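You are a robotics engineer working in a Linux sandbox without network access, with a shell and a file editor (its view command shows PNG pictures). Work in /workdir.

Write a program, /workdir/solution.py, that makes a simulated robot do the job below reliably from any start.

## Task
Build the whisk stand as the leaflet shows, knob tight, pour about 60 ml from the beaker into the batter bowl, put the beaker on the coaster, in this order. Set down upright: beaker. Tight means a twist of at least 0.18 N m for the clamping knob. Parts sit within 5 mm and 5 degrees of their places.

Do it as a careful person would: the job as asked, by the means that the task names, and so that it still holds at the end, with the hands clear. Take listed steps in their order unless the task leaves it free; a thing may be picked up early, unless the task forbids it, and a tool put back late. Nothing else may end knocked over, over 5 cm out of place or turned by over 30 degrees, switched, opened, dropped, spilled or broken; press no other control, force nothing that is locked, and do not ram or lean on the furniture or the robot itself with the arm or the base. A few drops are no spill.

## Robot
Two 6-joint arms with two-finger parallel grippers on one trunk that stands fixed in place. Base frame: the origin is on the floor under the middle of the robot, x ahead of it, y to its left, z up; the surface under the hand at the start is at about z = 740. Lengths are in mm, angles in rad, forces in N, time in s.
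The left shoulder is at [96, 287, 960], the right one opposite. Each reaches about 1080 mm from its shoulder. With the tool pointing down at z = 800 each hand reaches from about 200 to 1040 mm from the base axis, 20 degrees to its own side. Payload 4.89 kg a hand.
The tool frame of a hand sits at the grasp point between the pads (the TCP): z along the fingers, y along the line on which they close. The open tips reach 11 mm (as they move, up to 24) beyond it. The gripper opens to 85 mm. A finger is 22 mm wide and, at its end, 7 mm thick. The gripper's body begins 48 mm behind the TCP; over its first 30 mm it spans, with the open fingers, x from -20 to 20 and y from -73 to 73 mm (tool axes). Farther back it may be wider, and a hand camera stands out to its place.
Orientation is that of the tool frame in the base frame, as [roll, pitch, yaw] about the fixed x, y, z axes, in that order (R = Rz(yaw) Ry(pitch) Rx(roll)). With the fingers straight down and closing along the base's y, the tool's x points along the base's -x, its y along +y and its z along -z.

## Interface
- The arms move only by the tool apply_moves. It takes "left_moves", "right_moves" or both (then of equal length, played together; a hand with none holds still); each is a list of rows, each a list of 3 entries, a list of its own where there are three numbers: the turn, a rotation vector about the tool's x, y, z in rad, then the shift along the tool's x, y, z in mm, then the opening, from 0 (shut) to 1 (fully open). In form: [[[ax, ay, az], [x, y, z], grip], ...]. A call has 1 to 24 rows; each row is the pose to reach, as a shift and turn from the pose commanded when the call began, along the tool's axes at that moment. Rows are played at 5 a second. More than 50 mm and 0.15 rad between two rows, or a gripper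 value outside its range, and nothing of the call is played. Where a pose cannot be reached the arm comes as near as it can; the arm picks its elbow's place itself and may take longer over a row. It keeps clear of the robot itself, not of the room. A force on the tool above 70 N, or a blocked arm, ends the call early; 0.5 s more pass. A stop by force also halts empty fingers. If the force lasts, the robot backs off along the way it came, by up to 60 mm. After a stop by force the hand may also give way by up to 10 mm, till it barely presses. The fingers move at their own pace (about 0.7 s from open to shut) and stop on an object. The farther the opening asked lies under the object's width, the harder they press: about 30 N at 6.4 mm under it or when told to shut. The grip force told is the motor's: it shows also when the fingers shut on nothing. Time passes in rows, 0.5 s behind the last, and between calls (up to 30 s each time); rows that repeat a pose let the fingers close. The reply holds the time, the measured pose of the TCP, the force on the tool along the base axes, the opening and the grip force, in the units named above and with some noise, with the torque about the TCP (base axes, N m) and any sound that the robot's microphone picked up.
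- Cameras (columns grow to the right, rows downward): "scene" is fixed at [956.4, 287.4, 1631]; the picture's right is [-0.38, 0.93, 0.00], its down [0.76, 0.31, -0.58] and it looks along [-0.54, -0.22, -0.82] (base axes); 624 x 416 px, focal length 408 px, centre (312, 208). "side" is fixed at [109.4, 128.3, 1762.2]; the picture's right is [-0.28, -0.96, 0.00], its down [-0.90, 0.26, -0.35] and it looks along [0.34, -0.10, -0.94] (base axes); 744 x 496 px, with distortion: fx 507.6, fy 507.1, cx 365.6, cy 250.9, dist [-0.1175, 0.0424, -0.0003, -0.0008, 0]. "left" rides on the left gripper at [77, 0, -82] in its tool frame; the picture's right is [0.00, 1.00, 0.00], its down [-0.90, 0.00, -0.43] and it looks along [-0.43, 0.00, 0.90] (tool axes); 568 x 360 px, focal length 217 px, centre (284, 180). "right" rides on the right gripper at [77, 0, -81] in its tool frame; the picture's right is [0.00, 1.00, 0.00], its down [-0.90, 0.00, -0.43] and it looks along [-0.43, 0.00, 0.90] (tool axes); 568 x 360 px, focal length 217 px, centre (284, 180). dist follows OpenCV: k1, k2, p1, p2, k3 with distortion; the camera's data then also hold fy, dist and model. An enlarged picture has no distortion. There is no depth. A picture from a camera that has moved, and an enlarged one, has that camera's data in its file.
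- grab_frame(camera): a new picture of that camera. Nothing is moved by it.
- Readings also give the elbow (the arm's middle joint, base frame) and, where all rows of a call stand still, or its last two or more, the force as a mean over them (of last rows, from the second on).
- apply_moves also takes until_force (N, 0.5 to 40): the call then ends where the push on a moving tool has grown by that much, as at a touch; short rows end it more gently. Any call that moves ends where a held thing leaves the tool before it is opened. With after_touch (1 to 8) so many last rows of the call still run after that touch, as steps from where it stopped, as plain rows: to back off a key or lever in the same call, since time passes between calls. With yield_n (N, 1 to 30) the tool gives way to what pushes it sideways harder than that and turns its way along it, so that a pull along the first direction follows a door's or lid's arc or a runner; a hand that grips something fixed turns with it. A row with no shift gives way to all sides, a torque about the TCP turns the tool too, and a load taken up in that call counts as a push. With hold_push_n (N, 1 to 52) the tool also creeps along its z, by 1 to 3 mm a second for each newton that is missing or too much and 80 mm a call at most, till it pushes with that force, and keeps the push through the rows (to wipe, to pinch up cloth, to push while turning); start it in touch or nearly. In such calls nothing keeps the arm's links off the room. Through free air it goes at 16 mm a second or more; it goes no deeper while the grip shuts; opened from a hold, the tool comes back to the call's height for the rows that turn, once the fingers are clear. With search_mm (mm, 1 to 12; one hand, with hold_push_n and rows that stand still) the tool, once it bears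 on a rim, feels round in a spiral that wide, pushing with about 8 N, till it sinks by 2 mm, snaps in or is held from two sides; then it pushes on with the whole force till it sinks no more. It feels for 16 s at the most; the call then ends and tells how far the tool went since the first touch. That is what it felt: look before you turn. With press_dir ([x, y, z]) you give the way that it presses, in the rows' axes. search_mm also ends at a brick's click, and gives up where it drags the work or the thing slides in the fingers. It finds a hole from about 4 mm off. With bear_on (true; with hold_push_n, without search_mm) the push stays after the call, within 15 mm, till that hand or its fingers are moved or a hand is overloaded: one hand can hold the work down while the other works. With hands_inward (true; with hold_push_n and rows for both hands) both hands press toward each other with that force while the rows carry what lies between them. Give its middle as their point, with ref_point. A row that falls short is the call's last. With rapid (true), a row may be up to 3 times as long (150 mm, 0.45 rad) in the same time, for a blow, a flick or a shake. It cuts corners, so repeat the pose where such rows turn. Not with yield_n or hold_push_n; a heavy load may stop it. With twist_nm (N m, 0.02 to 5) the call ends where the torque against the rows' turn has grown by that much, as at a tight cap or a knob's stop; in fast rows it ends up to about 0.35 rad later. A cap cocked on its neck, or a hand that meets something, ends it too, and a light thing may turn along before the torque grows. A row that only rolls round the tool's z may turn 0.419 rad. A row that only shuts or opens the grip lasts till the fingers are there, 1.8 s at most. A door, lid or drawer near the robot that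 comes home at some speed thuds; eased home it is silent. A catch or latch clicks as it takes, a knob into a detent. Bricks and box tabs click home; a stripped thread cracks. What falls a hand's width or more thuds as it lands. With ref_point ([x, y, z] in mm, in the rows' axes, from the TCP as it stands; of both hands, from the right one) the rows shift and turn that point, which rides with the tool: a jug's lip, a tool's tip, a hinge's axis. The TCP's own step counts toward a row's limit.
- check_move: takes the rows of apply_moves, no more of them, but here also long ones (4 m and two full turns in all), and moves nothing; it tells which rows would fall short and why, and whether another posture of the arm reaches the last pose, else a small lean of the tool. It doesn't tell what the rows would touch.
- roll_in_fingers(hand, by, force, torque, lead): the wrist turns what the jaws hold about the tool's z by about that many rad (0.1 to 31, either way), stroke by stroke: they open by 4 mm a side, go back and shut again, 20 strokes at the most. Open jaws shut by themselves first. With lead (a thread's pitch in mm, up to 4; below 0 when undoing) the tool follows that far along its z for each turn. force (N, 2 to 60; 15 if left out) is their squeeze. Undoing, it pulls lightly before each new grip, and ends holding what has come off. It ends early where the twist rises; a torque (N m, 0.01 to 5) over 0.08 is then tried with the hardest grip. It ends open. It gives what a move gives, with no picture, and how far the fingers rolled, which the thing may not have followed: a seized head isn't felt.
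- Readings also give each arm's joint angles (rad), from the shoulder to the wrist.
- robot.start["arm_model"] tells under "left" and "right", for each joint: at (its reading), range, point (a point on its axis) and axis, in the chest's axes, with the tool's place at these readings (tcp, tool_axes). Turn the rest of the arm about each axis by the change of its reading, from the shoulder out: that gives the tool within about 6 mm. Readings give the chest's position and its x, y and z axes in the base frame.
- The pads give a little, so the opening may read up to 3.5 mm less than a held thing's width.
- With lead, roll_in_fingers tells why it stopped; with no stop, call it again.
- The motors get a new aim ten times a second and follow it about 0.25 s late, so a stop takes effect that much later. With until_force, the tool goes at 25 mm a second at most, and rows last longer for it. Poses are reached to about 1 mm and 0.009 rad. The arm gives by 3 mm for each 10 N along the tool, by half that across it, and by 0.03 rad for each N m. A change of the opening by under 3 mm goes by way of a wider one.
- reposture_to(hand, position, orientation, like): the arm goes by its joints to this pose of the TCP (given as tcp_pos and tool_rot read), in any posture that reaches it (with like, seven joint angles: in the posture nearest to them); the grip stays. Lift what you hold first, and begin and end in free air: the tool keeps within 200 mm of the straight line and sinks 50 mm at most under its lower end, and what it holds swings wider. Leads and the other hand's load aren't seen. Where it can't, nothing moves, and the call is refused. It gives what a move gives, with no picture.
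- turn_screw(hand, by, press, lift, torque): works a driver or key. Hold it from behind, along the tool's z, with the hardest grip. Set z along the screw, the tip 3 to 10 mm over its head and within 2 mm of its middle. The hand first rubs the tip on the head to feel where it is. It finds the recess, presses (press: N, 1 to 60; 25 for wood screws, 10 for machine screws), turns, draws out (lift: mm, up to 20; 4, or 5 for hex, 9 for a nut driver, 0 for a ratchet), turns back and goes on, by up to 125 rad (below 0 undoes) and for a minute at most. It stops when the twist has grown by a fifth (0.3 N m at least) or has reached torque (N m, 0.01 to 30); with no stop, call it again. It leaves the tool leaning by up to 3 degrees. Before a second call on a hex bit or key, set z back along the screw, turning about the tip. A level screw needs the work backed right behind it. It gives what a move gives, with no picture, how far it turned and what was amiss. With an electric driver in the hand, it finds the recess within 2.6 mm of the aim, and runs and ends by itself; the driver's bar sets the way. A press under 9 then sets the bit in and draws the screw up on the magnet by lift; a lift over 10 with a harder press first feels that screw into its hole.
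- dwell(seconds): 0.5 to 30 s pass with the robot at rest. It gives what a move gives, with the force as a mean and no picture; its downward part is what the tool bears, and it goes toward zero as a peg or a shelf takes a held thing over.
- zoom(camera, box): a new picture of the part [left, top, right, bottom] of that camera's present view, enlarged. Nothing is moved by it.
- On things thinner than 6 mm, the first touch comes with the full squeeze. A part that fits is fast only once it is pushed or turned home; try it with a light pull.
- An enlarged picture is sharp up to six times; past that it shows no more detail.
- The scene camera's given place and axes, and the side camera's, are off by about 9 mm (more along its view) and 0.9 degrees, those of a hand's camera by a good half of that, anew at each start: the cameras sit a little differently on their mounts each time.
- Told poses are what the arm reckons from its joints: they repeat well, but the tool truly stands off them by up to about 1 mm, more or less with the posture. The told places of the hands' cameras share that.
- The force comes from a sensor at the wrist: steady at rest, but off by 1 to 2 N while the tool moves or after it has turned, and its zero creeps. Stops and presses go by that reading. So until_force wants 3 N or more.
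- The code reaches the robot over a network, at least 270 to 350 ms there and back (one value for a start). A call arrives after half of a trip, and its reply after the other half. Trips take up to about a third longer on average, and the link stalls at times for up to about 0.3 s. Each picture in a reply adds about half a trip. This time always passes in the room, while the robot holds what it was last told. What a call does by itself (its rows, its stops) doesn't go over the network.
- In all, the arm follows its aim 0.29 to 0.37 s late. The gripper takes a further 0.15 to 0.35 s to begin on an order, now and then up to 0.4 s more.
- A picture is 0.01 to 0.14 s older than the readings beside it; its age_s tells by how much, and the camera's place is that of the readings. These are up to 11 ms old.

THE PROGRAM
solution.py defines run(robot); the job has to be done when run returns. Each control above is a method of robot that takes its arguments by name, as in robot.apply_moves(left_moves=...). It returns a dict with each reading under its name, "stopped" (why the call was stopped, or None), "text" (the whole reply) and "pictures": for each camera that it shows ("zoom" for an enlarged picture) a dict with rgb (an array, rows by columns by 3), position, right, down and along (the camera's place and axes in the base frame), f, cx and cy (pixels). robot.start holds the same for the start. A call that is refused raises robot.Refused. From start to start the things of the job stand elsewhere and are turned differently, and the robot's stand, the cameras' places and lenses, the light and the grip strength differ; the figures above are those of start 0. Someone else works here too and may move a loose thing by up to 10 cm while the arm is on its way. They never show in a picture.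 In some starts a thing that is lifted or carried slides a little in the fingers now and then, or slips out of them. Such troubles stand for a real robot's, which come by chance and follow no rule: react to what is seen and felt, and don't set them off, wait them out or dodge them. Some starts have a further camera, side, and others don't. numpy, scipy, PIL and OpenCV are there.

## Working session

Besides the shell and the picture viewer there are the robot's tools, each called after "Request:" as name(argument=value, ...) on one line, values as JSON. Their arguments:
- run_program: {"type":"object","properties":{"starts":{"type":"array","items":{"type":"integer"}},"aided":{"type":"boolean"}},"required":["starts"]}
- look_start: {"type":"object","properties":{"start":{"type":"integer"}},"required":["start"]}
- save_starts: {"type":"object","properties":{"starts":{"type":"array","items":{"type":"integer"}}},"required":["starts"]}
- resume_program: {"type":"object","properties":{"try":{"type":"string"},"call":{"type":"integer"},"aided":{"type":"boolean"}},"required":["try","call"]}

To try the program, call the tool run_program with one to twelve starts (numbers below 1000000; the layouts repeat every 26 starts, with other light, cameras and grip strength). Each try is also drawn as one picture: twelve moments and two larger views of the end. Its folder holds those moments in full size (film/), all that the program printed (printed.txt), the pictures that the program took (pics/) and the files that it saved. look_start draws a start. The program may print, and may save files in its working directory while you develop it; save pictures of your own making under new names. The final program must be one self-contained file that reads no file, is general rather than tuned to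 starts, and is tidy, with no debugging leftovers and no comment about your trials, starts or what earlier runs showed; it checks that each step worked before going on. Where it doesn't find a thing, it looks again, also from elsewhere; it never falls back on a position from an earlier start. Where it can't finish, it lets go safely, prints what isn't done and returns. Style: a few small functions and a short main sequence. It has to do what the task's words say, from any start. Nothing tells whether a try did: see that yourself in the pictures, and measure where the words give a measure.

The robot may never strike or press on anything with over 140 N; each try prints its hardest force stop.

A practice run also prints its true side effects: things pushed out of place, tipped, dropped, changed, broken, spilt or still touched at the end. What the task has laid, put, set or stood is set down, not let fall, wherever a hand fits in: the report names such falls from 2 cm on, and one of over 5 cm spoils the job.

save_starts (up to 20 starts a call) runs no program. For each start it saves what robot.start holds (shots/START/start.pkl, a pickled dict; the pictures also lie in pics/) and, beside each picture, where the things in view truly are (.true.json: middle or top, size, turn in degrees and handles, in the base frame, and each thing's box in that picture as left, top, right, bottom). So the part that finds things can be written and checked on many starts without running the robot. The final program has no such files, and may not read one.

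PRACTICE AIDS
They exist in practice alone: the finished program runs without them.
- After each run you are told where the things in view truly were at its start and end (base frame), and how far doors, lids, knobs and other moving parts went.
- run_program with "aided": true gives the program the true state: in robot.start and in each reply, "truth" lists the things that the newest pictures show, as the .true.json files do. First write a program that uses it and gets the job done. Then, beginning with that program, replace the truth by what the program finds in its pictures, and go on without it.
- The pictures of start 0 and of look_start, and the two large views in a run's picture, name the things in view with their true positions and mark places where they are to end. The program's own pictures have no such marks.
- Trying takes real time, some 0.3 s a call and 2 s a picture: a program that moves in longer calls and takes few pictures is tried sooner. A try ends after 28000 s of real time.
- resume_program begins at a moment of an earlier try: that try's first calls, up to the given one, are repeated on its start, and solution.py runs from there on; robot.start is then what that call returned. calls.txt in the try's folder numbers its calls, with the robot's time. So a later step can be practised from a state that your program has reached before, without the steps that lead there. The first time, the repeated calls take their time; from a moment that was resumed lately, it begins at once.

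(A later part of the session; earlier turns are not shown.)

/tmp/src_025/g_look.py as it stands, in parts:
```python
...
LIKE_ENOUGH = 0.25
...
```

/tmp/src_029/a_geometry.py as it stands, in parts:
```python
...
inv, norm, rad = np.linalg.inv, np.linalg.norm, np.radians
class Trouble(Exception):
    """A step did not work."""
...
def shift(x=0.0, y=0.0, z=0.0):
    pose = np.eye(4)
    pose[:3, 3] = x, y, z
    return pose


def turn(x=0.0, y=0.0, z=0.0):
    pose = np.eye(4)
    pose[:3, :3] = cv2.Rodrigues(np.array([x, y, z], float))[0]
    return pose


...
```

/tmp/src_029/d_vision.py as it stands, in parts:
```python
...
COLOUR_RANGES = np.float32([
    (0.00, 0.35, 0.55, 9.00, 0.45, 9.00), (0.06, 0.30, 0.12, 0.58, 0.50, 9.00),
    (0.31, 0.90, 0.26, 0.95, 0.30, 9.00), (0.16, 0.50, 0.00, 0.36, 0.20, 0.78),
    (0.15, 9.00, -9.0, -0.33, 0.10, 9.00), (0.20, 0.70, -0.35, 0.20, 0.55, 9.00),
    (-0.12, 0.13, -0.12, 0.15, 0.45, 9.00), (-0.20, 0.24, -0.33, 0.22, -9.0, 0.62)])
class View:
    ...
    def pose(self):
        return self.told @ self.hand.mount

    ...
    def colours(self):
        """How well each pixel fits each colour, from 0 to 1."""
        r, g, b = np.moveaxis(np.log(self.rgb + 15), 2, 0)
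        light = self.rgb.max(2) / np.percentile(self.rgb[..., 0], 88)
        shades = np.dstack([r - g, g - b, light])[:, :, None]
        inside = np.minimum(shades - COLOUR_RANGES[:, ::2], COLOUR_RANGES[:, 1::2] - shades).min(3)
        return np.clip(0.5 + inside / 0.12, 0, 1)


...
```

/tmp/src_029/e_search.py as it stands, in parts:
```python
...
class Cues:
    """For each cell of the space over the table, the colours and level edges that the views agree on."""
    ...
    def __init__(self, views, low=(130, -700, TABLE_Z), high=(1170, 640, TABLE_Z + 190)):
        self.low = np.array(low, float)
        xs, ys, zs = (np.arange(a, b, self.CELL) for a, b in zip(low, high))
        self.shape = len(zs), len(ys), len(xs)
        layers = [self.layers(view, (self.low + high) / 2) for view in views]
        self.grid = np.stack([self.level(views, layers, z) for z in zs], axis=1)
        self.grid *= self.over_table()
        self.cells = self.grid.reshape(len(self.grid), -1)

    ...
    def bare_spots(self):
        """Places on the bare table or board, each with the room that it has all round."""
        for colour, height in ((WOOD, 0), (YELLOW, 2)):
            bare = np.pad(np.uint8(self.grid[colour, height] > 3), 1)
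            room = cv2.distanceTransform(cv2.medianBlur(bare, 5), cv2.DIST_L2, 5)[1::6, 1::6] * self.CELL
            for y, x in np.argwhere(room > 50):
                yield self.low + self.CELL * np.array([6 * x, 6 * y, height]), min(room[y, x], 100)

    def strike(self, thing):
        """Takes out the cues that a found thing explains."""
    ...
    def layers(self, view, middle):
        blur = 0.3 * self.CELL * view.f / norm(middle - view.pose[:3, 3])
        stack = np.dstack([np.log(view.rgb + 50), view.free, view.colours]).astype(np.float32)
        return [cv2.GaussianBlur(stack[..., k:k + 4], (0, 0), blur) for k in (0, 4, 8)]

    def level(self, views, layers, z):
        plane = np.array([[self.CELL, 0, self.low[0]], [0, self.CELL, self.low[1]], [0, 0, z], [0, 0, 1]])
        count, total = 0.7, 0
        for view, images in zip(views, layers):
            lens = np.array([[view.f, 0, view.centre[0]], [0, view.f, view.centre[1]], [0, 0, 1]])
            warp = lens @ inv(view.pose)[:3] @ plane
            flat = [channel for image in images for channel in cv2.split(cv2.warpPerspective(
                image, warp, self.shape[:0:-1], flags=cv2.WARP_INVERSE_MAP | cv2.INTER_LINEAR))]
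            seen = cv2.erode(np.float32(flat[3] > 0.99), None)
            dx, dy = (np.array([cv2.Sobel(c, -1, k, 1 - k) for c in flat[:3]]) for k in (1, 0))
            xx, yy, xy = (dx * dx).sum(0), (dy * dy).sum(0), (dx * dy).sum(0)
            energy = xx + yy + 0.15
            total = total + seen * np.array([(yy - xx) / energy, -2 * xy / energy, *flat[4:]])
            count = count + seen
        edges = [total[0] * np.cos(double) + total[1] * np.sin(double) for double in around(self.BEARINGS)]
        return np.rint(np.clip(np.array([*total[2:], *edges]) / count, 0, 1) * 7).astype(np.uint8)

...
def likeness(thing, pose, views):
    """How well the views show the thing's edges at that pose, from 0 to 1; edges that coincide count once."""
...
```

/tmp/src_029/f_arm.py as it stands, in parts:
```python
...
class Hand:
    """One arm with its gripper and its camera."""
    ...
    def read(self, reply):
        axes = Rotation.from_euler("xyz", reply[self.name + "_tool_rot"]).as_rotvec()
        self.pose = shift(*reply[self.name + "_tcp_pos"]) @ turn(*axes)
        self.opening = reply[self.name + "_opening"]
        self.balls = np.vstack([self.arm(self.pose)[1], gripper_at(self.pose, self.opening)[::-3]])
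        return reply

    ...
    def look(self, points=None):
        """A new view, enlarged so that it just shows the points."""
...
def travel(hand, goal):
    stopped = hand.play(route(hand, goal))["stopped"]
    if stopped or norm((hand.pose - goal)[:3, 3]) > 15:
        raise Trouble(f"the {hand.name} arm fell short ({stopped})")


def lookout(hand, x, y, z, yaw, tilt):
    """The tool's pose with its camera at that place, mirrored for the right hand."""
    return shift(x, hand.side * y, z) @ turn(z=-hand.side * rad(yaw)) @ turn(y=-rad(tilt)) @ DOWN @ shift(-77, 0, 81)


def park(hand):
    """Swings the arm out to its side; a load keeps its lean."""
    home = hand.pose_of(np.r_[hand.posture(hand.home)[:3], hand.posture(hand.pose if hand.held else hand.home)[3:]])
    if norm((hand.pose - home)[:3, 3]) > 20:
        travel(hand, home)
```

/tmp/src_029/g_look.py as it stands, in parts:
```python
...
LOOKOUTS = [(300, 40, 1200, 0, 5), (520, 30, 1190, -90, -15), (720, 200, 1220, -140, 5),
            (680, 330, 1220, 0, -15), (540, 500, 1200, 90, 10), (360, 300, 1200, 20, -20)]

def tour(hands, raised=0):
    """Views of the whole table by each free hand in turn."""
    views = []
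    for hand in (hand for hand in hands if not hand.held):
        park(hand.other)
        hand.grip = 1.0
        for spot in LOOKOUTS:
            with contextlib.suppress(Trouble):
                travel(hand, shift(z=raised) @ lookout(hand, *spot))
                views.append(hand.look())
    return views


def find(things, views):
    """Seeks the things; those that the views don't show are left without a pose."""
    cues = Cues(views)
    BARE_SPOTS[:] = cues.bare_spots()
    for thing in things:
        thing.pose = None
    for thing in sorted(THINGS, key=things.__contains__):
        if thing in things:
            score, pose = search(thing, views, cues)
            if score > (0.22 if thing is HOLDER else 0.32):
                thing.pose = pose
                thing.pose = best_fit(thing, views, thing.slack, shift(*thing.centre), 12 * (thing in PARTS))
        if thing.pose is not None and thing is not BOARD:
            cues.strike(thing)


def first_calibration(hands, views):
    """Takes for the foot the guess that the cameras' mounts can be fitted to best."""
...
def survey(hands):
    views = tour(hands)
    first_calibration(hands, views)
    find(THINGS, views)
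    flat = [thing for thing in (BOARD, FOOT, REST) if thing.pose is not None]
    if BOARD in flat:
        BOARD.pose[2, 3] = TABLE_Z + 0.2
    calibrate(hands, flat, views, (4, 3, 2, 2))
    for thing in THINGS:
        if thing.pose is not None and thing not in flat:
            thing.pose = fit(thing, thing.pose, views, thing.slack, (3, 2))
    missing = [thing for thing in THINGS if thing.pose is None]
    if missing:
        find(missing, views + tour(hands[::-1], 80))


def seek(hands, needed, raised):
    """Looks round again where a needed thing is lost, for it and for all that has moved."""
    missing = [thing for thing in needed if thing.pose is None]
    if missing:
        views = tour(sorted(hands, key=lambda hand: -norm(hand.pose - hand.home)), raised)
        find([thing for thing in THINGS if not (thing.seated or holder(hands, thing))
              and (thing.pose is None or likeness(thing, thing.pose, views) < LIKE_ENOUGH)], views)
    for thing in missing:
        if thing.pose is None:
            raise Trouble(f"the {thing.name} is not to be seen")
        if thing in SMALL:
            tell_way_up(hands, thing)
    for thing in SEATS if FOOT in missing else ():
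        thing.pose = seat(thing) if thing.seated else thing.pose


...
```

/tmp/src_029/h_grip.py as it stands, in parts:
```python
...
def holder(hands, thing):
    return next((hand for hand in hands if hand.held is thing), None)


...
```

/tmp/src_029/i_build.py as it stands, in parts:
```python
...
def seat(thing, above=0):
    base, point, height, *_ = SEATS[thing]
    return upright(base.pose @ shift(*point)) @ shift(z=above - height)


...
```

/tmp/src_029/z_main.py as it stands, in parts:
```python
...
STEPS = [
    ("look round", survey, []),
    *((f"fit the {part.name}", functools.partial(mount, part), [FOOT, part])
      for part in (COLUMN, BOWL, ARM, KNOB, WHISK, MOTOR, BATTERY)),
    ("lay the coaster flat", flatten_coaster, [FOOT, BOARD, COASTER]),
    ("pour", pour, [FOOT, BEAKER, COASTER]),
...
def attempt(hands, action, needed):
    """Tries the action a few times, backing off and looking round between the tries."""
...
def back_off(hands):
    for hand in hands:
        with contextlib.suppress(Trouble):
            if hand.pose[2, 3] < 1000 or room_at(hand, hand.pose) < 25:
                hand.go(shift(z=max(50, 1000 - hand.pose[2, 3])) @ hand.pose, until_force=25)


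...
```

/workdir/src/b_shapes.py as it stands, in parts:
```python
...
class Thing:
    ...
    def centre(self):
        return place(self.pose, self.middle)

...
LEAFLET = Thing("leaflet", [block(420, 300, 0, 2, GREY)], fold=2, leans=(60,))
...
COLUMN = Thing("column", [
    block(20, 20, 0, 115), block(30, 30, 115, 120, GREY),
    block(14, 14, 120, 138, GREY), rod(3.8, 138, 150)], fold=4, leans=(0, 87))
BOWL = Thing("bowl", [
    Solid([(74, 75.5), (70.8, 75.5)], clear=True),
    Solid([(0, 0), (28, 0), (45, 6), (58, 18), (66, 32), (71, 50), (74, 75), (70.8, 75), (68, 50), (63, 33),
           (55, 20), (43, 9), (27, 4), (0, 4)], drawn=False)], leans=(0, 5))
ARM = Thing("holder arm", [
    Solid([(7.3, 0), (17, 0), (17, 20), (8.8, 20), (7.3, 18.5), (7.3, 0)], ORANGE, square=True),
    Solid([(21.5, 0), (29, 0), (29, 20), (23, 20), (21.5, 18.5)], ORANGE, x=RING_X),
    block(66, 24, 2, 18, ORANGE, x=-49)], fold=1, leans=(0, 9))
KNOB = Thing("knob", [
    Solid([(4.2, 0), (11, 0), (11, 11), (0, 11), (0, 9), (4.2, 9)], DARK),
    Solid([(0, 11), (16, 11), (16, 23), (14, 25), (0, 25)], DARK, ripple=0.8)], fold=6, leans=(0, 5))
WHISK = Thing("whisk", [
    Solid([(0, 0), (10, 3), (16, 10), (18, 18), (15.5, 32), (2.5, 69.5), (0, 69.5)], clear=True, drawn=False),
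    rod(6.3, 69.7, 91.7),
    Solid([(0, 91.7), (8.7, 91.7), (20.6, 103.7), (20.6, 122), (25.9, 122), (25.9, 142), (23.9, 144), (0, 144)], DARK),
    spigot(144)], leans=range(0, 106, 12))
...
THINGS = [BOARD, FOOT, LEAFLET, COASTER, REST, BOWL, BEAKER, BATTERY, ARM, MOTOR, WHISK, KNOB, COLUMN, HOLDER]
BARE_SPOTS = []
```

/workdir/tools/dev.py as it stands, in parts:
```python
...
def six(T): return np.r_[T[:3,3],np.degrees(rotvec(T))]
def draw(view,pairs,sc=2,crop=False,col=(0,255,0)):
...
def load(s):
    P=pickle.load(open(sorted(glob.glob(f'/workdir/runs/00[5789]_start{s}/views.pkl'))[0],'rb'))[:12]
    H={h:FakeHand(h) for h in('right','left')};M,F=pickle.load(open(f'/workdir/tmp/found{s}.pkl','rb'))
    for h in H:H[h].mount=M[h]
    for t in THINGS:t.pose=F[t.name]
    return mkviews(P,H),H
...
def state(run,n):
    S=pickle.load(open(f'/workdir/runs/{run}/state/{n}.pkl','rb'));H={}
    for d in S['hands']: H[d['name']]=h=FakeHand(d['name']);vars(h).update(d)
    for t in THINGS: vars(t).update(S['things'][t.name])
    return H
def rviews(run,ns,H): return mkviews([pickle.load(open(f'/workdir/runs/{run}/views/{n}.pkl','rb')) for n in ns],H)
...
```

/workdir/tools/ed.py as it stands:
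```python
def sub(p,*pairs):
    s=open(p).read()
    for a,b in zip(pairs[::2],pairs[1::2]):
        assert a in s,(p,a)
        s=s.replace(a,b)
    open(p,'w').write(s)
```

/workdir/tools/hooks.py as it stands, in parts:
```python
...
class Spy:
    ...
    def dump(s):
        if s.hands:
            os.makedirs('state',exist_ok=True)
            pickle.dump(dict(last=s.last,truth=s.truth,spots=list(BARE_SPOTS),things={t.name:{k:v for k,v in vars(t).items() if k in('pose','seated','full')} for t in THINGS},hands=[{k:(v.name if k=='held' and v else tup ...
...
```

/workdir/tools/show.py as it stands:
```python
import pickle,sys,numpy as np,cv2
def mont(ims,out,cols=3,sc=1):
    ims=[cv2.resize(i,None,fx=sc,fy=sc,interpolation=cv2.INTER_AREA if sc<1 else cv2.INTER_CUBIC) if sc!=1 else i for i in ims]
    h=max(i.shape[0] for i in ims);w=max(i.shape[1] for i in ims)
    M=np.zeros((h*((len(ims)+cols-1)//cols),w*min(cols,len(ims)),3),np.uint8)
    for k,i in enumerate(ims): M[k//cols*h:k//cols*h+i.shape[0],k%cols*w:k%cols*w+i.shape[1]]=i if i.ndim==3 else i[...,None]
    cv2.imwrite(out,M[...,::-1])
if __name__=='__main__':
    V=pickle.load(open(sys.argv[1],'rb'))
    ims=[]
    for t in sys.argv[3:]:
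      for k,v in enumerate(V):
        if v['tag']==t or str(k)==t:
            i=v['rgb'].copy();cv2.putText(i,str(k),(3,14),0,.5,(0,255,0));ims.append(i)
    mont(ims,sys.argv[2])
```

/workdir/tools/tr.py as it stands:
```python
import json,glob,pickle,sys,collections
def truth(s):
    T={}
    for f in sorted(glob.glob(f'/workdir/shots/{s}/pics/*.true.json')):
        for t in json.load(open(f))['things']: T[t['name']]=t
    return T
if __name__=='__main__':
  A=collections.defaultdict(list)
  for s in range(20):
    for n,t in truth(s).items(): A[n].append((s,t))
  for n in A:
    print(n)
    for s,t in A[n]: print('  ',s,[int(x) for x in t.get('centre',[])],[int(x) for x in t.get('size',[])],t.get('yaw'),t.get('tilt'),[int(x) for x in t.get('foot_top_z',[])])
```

View /workdir/tmp/a.png

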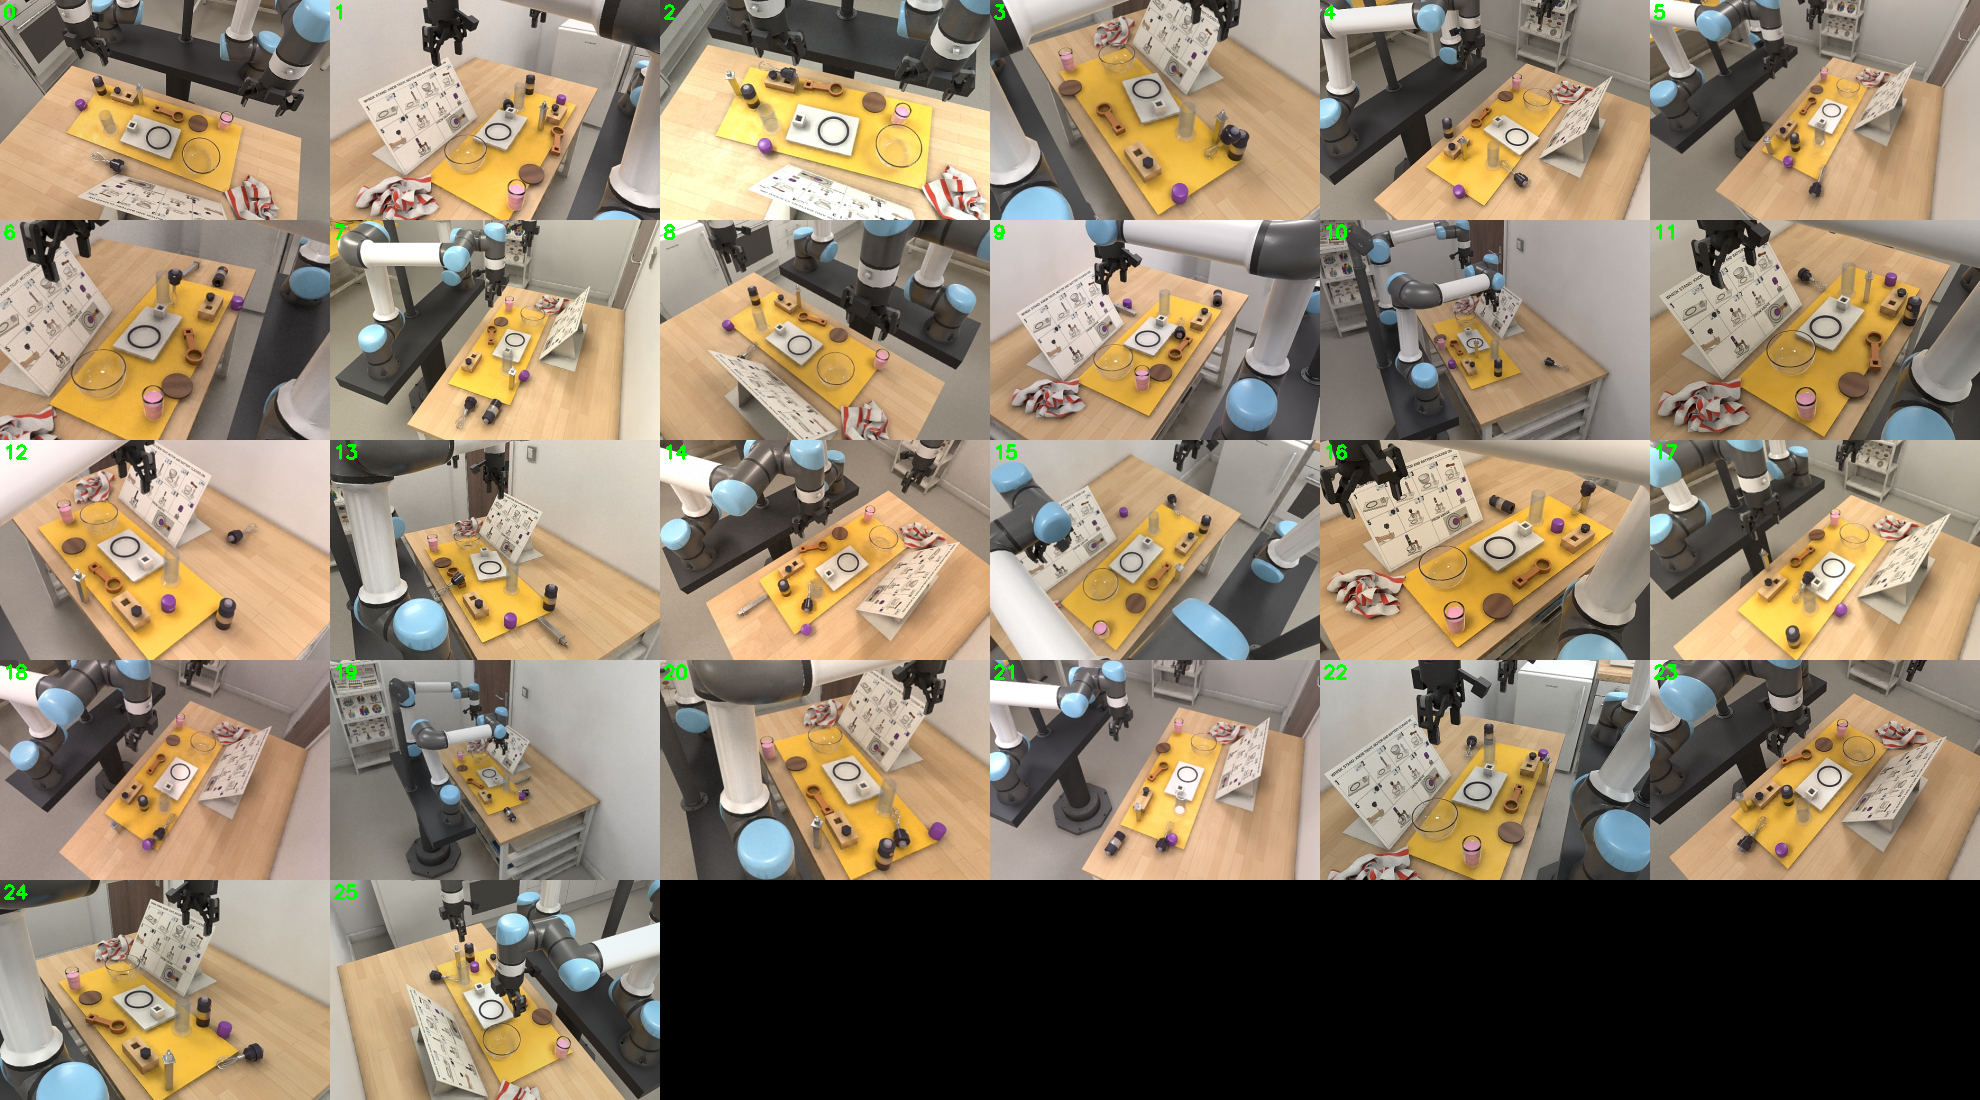

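```bash
cd /workdir && python3 - <<'E'
exec(open('tools/ed.py').read())
sub('src/d_vision.py','''        shades = np.dstack([r - g, g - b, light])[:, :, None]
        inside = np.minimum(shades - COLOUR_RANGES[:, ::2], COLOUR_RANGES[:, 1::2] - shades).min(3)
        return np.clip(0.5 + inside / 0.12, 0, 1)
''','''        shades = np.array([r - g, g - b, light])
        insides = (np.minimum(shades - ends[::2], ends[1::2] - shades).min(0) for ends in COLOUR_RANGES[..., None, None])
        return np.dstack([np.float16(np.clip(0.5 + inside / 0.12, 0, 1)) for inside in insides])
''')
sub('src/e_search.py','''        self.grid = np.stack([self.level(views, layers, z) for z in zs], axis=1)
''','''        self.grid = np.zeros((len(COLOUR_RANGES) + self.BEARINGS, *self.shape), np.uint8)
        for k, z in enumerate(zs):
            self.grid[:, k] = self.level(views, layers, z)
''','''        stack = np.dstack([np.log(view.rgb + 50), view.free, view.colours]).astype(np.float32)
''','''        stack = np.uint8(np.dstack([np.log(view.rgb / 50 + 1), view.free, view.colours]) * 128 + 0.5)
''','''            flat = [channel for image in images for channel in cv2.split(cv2.warpPerspective(
                image, warp, self.shape[:0:-1], flags=cv2.WARP_INVERSE_MAP | cv2.INTER_LINEAR))]
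''','''            flat = np.float32([channel for image in images for channel in cv2.split(cv2.warpPerspective(
                image, warp, self.shape[:0:-1], flags=cv2.WARP_INVERSE_MAP | cv2.INTER_LINEAR))]) / 128
''')
E
awk 'length>120' src/*.py; python3 tmp/m1.py 030_start104
```

```text
        insides = (np.minimum(shades - ends[::2], ends[1::2] - shades).min(0) for ends in COLOUR_RANGES[..., None, None])
cv2 now 42 max 42 cpu 0.2
scipy now 78 max 78 cpu 0.6
src now 89 max 89 cpu 0.7
views now 144 max 144 cpu 0.9
first now 228 max 275 cpu 6.1
cues now 308 max 308 cpu 12.2
board 0.52 now 309 max 309 cpu 19.3
foot 0.69 now 309 max 309 cpu 21.6
leaflet 0.79 now 309 max 309 cpu 23.7
coaster 0.74 now 324 max 324 cpu 24.5
column rest 0.53 now 324 max 324 cpu 25.2
bowl 0.71 now 324 max 324 cpu 26.1
beaker 0.52 now 324 max 324 cpu 27.0
battery 0.40 now 324 max 324 cpu 38.7
holder arm 0.54 now 324 max 324 cpu 43.6
motor 0.46 now 324 max 324 cpu 51.5
whisk 0.38 now 324 max 324 cpu 83.5
knob 0.49 now 324 max 324 cpu 87.8
column 0.52 now 324 max 324 cpu 93.1
whisk holder 0.29 now 324 max 324 cpu 105.1
find now 260 max 324 cpu 105.3
```

```bash
cd /workdir && python3 - <<'E'
exec(open('tools/ed.py').read())
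sub('src/d_vision.py','''        shades = np.array([r - g, g - b, light])
        insides = (np.minimum(shades - ends[::2], ends[1::2] - shades).min(0) for ends in COLOUR_RANGES[..., None, None])
''','''        shades, ranges = np.array([r - g, g - b, light]), COLOUR_RANGES[..., None, None]
        insides = (np.minimum(shades - ends[::2], ends[1::2] - shades).min(0) for ends in ranges)
''')
sub('src/g_look.py','''def tour(hands, raised=0):
    """Views of the whole table by each free hand in turn."""
    views = []
    for hand in (hand for hand in hands if not hand.held):
        park(hand.other)
        hand.grip = 1.0
        for spot in LOOKOUTS:
            with contextlib.suppress(Trouble):
                travel(hand, shift(z=raised) @ lookout(hand, *spot))
                views.append(hand.look())
    return views
''','''def far_lookouts():
    """Lookouts that show the table behind the leaflet."""
    x = 800 if LEAFLET.pose is None else min(LEAFLET.centre[0] + 110, 930)
    return [(x, 0, 1130, -120, -25), (x, 170, 1160, -120, -25), (x, 330, 1160, 135, -25), (x, 500, 1130, 120, -15)]


def tour(hands, spots, raised=0):
    """Views from the lookouts by each free hand in turn."""
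    views = []
    for hand in (hand for hand in hands if not hand.held):
        park(hand.other)
        hand.grip = 1.0
        for spot in spots:
            with contextlib.suppress(Trouble):
                travel(hand, shift(z=raised) @ lookout(hand, *spot))
                views.append(hand.look())
    if not views:
        raise Trouble("no lookout can be reached")
    return views
''','''    """Seeks the things; those that the views don't show are left without a pose."""
    cues = Cues(views)
    BARE_SPOTS[:] = cues.bare_spots()
''','''    """Seeks the things and gives the bare spots; what the views don't show is left without a pose."""
    cues = Cues(views)
    spots = list(cues.bare_spots())
''','''            cues.strike(thing)

''','''            cues.strike(thing)
    return spots

''','''    views = tour(hands)
    first_calibration(hands, views)
    find(THINGS, views)
''','''    views = tour(hands, LOOKOUTS)
    first_calibration(hands, views)
    BARE_SPOTS[:] = find(THINGS, views)
''','tour(hands[::-1], 80)','tour(hands[::-1], LOOKOUTS, 80)','''        views = tour(sorted(hands, key=lambda hand: -norm(hand.pose - hand.home)), raised)
        find([thing for thing in THINGS if not (thing.seated or holder(hands, thing))
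              and (thing.pose is None or likeness(thing, thing.pose, views) < LIKE_ENOUGH)], views)
    for thing in missing:
''','''        views = tour(sorted(hands, key=lambda hand: -norm(hand.pose - hand.home)), LOOKOUTS, raised)
        moved = [thing for thing in THINGS if not (thing.seated or holder(hands, thing))
                 and (thing.pose is None or likeness(thing, thing.pose, views) < LIKE_ENOUGH)]
        BARE_SPOTS[:] = find(moved, views)
    for thing in missing:
        if thing.pose is None:
            find([thing], tour(hands, far_lookouts(), -raised / 2))
''')
E
cat tmp/nopour.py; cat tmp/e1.py; cat > tmp/e2.py <<'E'
def trial(robot):
    now=robot.start;robot.start=pickle.load(open('/workdir/shots/116/start.pkl','rb'));pickle.dump(robot.start,open('start.pkl','wb'))
    hands=[Hand(robot,n) for n in('right','left')];hands[0].other,hands[1].other=hands[::-1]
    M,F=pickle.load(open('/workdir/tmp/found116.pkl','rb'))
    for t in THINGS:t.pose=F[t.name]
    for t in (COLUMN,BOWL,ARM,KNOB): t.pose=seat(t);t.seated=True
    WHISK.pose=None;robot.n=143
    for h in hands: h.read(now);h.mount=M[h.name]
    back_off(hands)
    for s in STEPS[5:7]: print(s[0],attempt(hands,*s[1:]))
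E
tools/mk.sh tmp/e2.py
```

```text
TILTS=rad((20,20,20,20))
_lv=level
def level(v): _lv(v);return 25 if BEAKER.full else 65
def trial(robot): go_on(robot,'025_start19',115,'knob','knob')
```

Request:
resume_program(try="030_start116", call=143, aided=true)

```text
start 116: the program ran to its end; ended at 832 s after 101 calls; force stops 0; side effects: none; picture: runs/032_start116/film.png
truly, at the start (base frame, mm): whisk stand foot middle [611.0, 18.0, 774.0], turned -90.0 degrees; steel column middle [380.0, -51.0, 815.0], turned 21.0 degrees; batter bowl middle [612.0, 227.0, 786.0], turned 5.0 degrees; holder arm middle [476.0, -20.0, 758.0], turned 95.0 degrees; geared whisk middle [1023.0, -171.0, 763.0], turned 84.0 degrees; clamping knob middle [461.0, -223.0, 797.0], turned -90.0 degrees; blender motor middle [659.0, -393.0, 796.0], turned 54.0 degrees; battery pack middle [566.0, -245.0, 770.0], turned 7.0 degrees; beaker middle [528.0, 354.0, 791.0], turned 20.0 degrees; coaster middle [471.0, 195.0, 753.0], turned -90.0 degrees; whisk holder middle [646.0, -165.0, 813.0], turned -90.0 degrees; column rest middle [461.0, -190.0, 766.0], turned -90.0 degrees
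truly, at the end (base frame, mm): whisk stand foot middle [610.0, 19.0, 775.0], turned -90.0 degrees; steel column middle [610.0, -68.0, 840.0], turned 0.0 degrees; batter bowl middle [609.0, 55.0, 802.0], turned 155.0 degrees; holder arm middle [611.0, -7.0, 893.0], turned -90.0 degrees; geared whisk middle [611.0, 40.0, 858.0], turned 128.0 degrees; clamping knob middle [610.0, -67.0, 916.0], turned -62.0 degrees; blender motor middle [610.0, 42.0, 980.0], turned -6.0 degrees; battery pack middle [566.0, -244.0, 770.0], turned 8.0 degrees; beaker middle [526.0, 354.0, 792.0], turned 20.0 degrees; coaster middle [470.0, 195.0, 753.0], turned -90.0 degrees; yellow backdrop board middle [570.0, 21.0, 745.0], turned -90.0 degrees; whisk holder middle [646.0, -164.0, 813.0], turned -90.0 degrees; column rest middle [461.0, -189.0, 766.0], turned -90.0 degrees; whisk stand leaflet middle [873.0, 153.0, 873.0], turned -93.0 degrees
fit the whisk True
fit the motor True
```

```bash
cd /workdir; grep -n -v '^#' runs/032_start116/log.txt | cut -c1-260 | head -60; ls runs/032_start116/views | grep pkl | sort -n | tr '\n' ' '
```

```text
1:>> back_off [] cpu 0.0 
16:>> find [] cpu 35.9 
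17:      whisk None  
32:>> find [] cpu 14.2 
33:      whisk [1022.66   40.9   754.88   83.8   -18.88  -20.69] 0.54 err [ 0.17 -1.26 -0.71] tilt 85.3/85 yaw -25.5/-28.0
34:>> choose ['whisk'] cpu 0.2 right grip [ -0.02  10.47 146.47 100.72 100.93 -41.72] w 51.8 open 77.8 posture [  0.07 843.18   1.9   -0.39   0.6   -2.2 ]
35:>> choose ['whisk'] cpu 0.3 right grip [ -0.02  10.47 146.47 100.72 100.93 -41.72] w 51.8 open 77.8 posture [  0.07 843.18   1.9   -0.39   0.6   -2.2 ]
40:   fit whisk v[195, 197] like 0.52 moved [-0.53 -0.06  0.61 -0.41  0.2  -0.02] at [1022.13   40.78  754.87] err [-0.36 -1.31 -0.1 ] tilt 84.8/85 yaw -25.5/-28.0
42:   fit whisk v[195, 197, 199] like 0.48 moved [-0.09  0.06 -0.11 -0.06  0.03  0.03] at [1021.99   40.86  754.67] err [-0.45 -1.25 -0.2 ] tilt 84.8/85 yaw -25.5/-28.0
46:   fit whisk v[203] like 0.47 moved [ 0.33  0.5   0.2  -0.01  0.07  0.01] at [1022.21   41.35  784.3 ] err [-0.25 -0.76 -0.67] tilt 84.8/85 yaw -25.5/-27.0
47:   fit whisk v[203] like 0.57 moved [ 0.25  1.21  0.4  -0.03  0.19  0.01] at [1022.92   41.12  784.36] err [ 0.44 -0.99 -0.76] tilt 85.0/85 yaw -25.5/-27.0
48:>> check_hold ['right'] cpu 1.4 whisk hold [  96.09    0.55  111.62 -100.59 -101.15   41.95] err [-0.25 -0.76 -0.67] tilt 84.8/85 yaw -25.5/-27.0
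49:>> fetch ['whisk'] cpu 3.8 
52:   fit whisk v[206] like 0.56 moved [ 1.11 -0.2   0.53  0.04 -0.01 -0.04] at [571.77  36.84 934.55] err [-0.19 -0.01  0.55] tilt 0.1/1 yaw -89.8/128.0
53:   fit whisk v[206] like 0.59 moved [ 1.43 -0.31  0.32  0.13  0.21 -0.13] at [571.67  35.86 934.48] err [-0.28 -0.65  0.47] tilt 0.4/1 yaw -89.8/128.0
54:>> check_hold ['right'] cpu 1.2 whisk hold [ 97.19   0.2  112.17 151.25 -40.12 -62.6 ] err [-0.19 -0.01  0.55] tilt 0.1/1 yaw -89.8/128.0
55:   fit holder arm v[207] like 0.57 moved [-2.32 -0.47 -0.06 -0.02  0.    0.25] at [609.3  -70.88 883.84] err [-1.   -1.78  0.82] tilt 0.0/0 yaw -89.7/-89.0
57:   fit whisk v[209] like 0.63 moved [ 0.01 -0.   -0.22  0.02  0.08 -0.02] at [608.24  36.89 928.9 ] err [ 0.31  0.16 -0.1 ] tilt 0.2/1 yaw -89.8/128.0
58:   fit whisk v[209] like 0.63 moved [ 0.17  0.04 -0.48  0.08  0.14 -0.08] at [608.17  36.43 928.97] err [ 0.18 -0.18 -0.03] tilt 0.3/1 yaw -89.8/128.0
59:>> check_hold ['right'] cpu 1.1 whisk hold [ 97.34   0.14 111.81 151.2  -40.12 -62.72] err [ 0.31  0.16 -0.1 ] tilt 0.2/1 yaw -89.8/128.0
63:>> lower ['right'] cpu 0.0 -1.4
64:>> insert ['right'] cpu 0.0 
69:   fit whisk v[216, 218] like 0.54 moved [ 1.54  1.85 -1.75 -0.   -0.   -0.  ] at [610.31  39.17 780.05] err [-0.67  0.18  0.05] tilt 0.0/1 yaw -89.7/128.0
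70:>> check_seat ['right', 'whisk'] cpu 1.2 miss [ 1.54  1.85 -1.75]
71:>> mount ['whisk'] cpu 8.5 
72:>> choose ['motor'] cpu 1.2 right grip [   0.78   -4.54   60.61 -110.39   93.05   45.73] w 48 open 74 posture [ -0.44 632.01  14.     0.51   0.62   2.34]
73:>> choose ['motor'] cpu 1.3 right grip [   0.78   -4.54   60.61 -110.39   93.05   45.73] w 48 open 74 posture [ -0.44 632.01  14.     0.51   0.62   2.34]
77:   fit motor v[221, 223] like 0.66 moved [-0.63 -0.12 -0.61  0.55  0.23  0.  ] at [ 659.66 -394.02  740.27] err [ 0.72 -1.22  0.27] tilt 0.1/0 yaw 0.0/54.0
79:   fit motor v[221, 223, 225] like 0.68 moved [-0.01  0.01 -0.09 -0.   -0.01 -0.  ] at [ 659.66 -394.02  740.18] err [ 0.71 -1.22  0.18] tilt 0.1/0 yaw 0.0/54.0
83:   fit motor v[229] like 0.72 moved [-0.26  0.2   0.05 -0.02 -0.06  0.02] at [ 659.65 -393.55  770.03] err [-0.19 -0.79  0.02] tilt 0.2/0 yaw 0.1/54.0
84:   fit motor v[229] like 0.73 moved [-0.35  0.27  0.11 -0.01 -0.2   0.01] at [ 659.55 -393.32  770.05] err [-0.27 -0.7   0.05] tilt 0.3/0 yaw 0.1/54.0
85:>> check_hold ['right'] cpu 1.1 motor hold [ 39.25   0.22  46.81 110.69 -93.06 -45.18] err [-0.19 -0.79  0.02] tilt 0.2/0 yaw 0.1/54.0
86:>> fetch ['motor'] cpu 4.7 
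89:   fit motor v[232] like 0.73 moved [ 0.11 -0.08  0.12  0.01 -0.05 -0.01] at [651.32  38.56 966.86] err [-0.11 -0.25  0.85] tilt 0.4/1 yaw -89.5/-6.0
90:   fit motor v[232] like 0.73 moved [ 0.18 -0.07 -0.07  0.04 -0.35 -0.04] at [651.43  38.62 966.95] err [-0.24 -0.36  0.94] tilt 0.6/1 yaw -89.5/-6.0
91:>> check_hold ['right'] cpu 1.3 motor hold [ 39.33   0.13  46.96 137.01 -64.06 -56.  ] err [-0.11 -0.25  0.85] tilt 0.4/1 yaw -89.5/-6.0
92:   fit whisk v[233] like 0.62 moved [-0.29 -0.05 -0.04 -0.04  0.01  0.  ] at [610.01  39.08 780.01] err [-0.96  0.13  0.01] tilt 0.0/1 yaw -89.7/128.0
94:   fit motor v[235] like 0.74 moved [-0.19 -0.08  0.01  0.   -0.04 -0.  ] at [610.16  39.34 961.28] err [-0.95 -0.83  0.28] tilt 0.1/0 yaw -90.0/-6.0
95:   fit motor v[235] like 0.75 moved [-0.22 -0.1  -0.05 -0.   -0.25  0.  ] at [610.3   39.44 961.34] err [-0.95 -0.86  0.34] tilt 0.3/0 yaw -90.0/-6.0
96:>> check_hold ['right'] cpu 1.1 motor hold [ 39.11   0.05  47.   137.05 -64.08 -55.95] err [-0.95 -0.83  0.28] tilt 0.1/0 yaw -90.0/-6.0
99:>> lower ['right'] cpu 0.0 0.0
100:>> insert ['right'] cpu 0.0 
102:>> lower ['right'] cpu 0.0 0.0
107:   fit motor v[242, 244] like 0.57 moved [-0.04  2.27  0.44 -0.   -0.   -0.  ] at [609.99  41.44 924.45] err [-0.09 -0.59  0.45] tilt 0.0/1 yaw -89.7/-6.0
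108:>> check_seat ['right', 'motor'] cpu 1.3 miss [-0.04  2.27  0.44]
109:>> mount ['motor'] cpu 10.5 
110:end 831.5 cpu 72.391293722
145.pkl 147.pkl 149.pkl 151.pkl 153.pkl 155.pkl 159.pkl 161.pkl 163.pkl 165.pkl 167.pkl 169.pkl 173.pkl 175.pkl 178.pkl 180.pkl 184.pkl 186.pkl 189.pkl 191.pkl 195.pkl 197.pkl 199.pkl 203.pkl 206.pkl 207.pkl 209.pkl 216.pkl 218.pkl 221.pkl 223.pkl 225.pkl 229.pkl 232.pkl 233.pkl 235.pkl 242.pkl 244.pkl 
```

```bash
cd /workdir && cat > tmp/f2.py <<'E'
exec(open('/workdir/tools/dev.py').read())
R='032_start116';H=state(R,195);V=rviews(R,[173,175,178,180,184,186,189,191,195],H)
mont([draw(v,[(LEAFLET,LEAFLET.pose)],1) for v in V],'tmp/a.png')
print(six(LEAFLET.pose),LEAFLET.pose)
E
python3 tmp/f2.py
```

```text
[853.48 153.14 875.53  45.74 -48.22 -83.68] [[ -0.05   0.5   -0.86 853.48]
 [ -1.    -0.03   0.05 153.14]
 [ -0.     0.87   0.5  875.53]
 [  0.     0.     0.     1.  ]]
```

View /workdir/tmp/a.png

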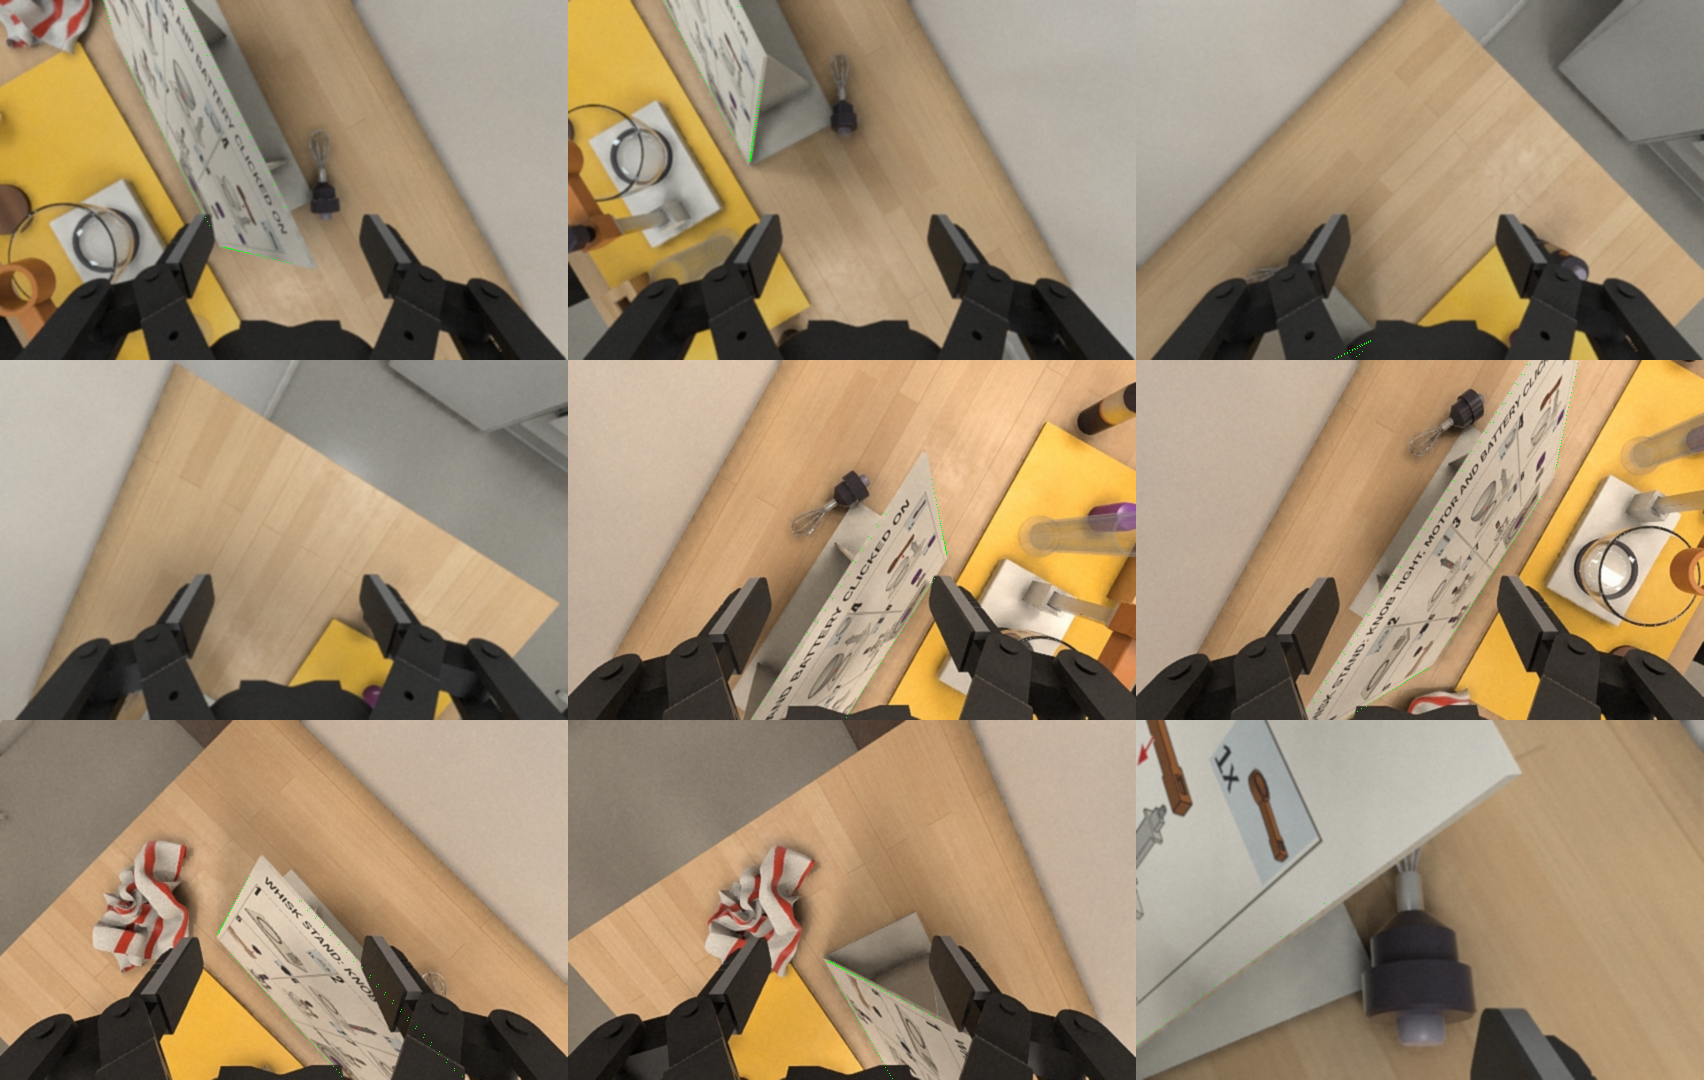

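```bash
cd /workdir && python3 - <<'E'
exec(open('tools/ed.py').read())
sub('src/g_look.py','''110, 930)
    return [(x, 0, 1130, -120, -25), (x, 170, 1160, -120, -25), (x, 330, 1160, 135, -25), (x, 500, 1130, 120, -15)]
''','''110, 920)
    return [(x, y, 1170, -120, -25) for y in (0, 170, 340, 510)]
''','far_lookouts(), -raised / 2)','far_lookouts())')
E
cat tools/z.py; awk '{print $1,$2,$4}' runs/030_start118/calls.txt | sed -n '27,70p' | tr '\n' ';'; ls runs/030_start118/pics | grep zoom.png | head -24 | tr '\n' ' '; python3 tools/z.py 030_start118 2 14
```

```text
import sys,glob,cv2,os
sys.path.insert(0,'/workdir/tools')
from show import mont
I=[]
F=sorted(glob.glob(f'/workdir/runs/{sys.argv[1]}/pics/*zoom*.png'))
for f in F[int(sys.argv[2]):int(sys.argv[3])]:
    i=cv2.resize(cv2.imread(f)[...,::-1],None,fx=.55,fy=.55,interpolation=cv2.INTER_AREA);cv2.putText(i,os.path.basename(f)[:3],(3,14),0,.5,(255,0,0));I.append(i)
mont(I,'/workdir/tmp/a.png',6)
27 66.7 grab_frame;28 100.7 apply_moves;29 106.5 apply_moves;30 106.9 zoom;31 110.0 apply_moves;32 110.4 zoom;33 114.0 apply_moves;34 114.3 zoom;35 118.3 apply_moves;36 120.2 apply_moves;37 122.3 apply_moves;38 122.7 zoom;39 129.8 apply_moves;40 133.4 apply_moves;41 133.8 zoom;42 135.6 zoom;43 138.2 apply_moves;44 138.6 zoom;45 141.6 apply_moves;46 143.6 apply_moves;47 147.8 apply_moves;48 149.5 apply_moves;49 155.6 apply_moves;50 157.8 apply_moves;51 158.2 zoom;52 159.7 zoom;53 162.2 apply_moves;54 162.5 zoom;55 165.6 apply_moves;56 167.4 apply_moves;57 175.3 apply_moves;58 176.3 apply_moves;59 178.0 apply_moves;60 179.8 apply_moves;61 182.5 apply_moves;62 182.8 zoom;63 185.7 apply_moves;64 186.1 zoom;65 193.7 apply_moves;66 196.6 apply_moves;67 200.1 apply_moves;68 200.4 zoom;69 202.9 apply_moves;70 203.3 zoom;042_zoom.png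 044_zoom.png 047_zoom.png 052_zoom.png 056_zoom.png 057_zoom.png 060_zoom.png 069_zoom.png 070_zoom.png 072_zoom.png 082_zoom.png 085_zoom.png 090_zoom.png 092_zoom.png 094_zoom.png 099_zoom.png 102_zoom.png 103_zoom.png 105_zoom.png 112_zoom.png 114_zoom.png 119_zoom.png 121_zoom.png 124_zoom.png 
```

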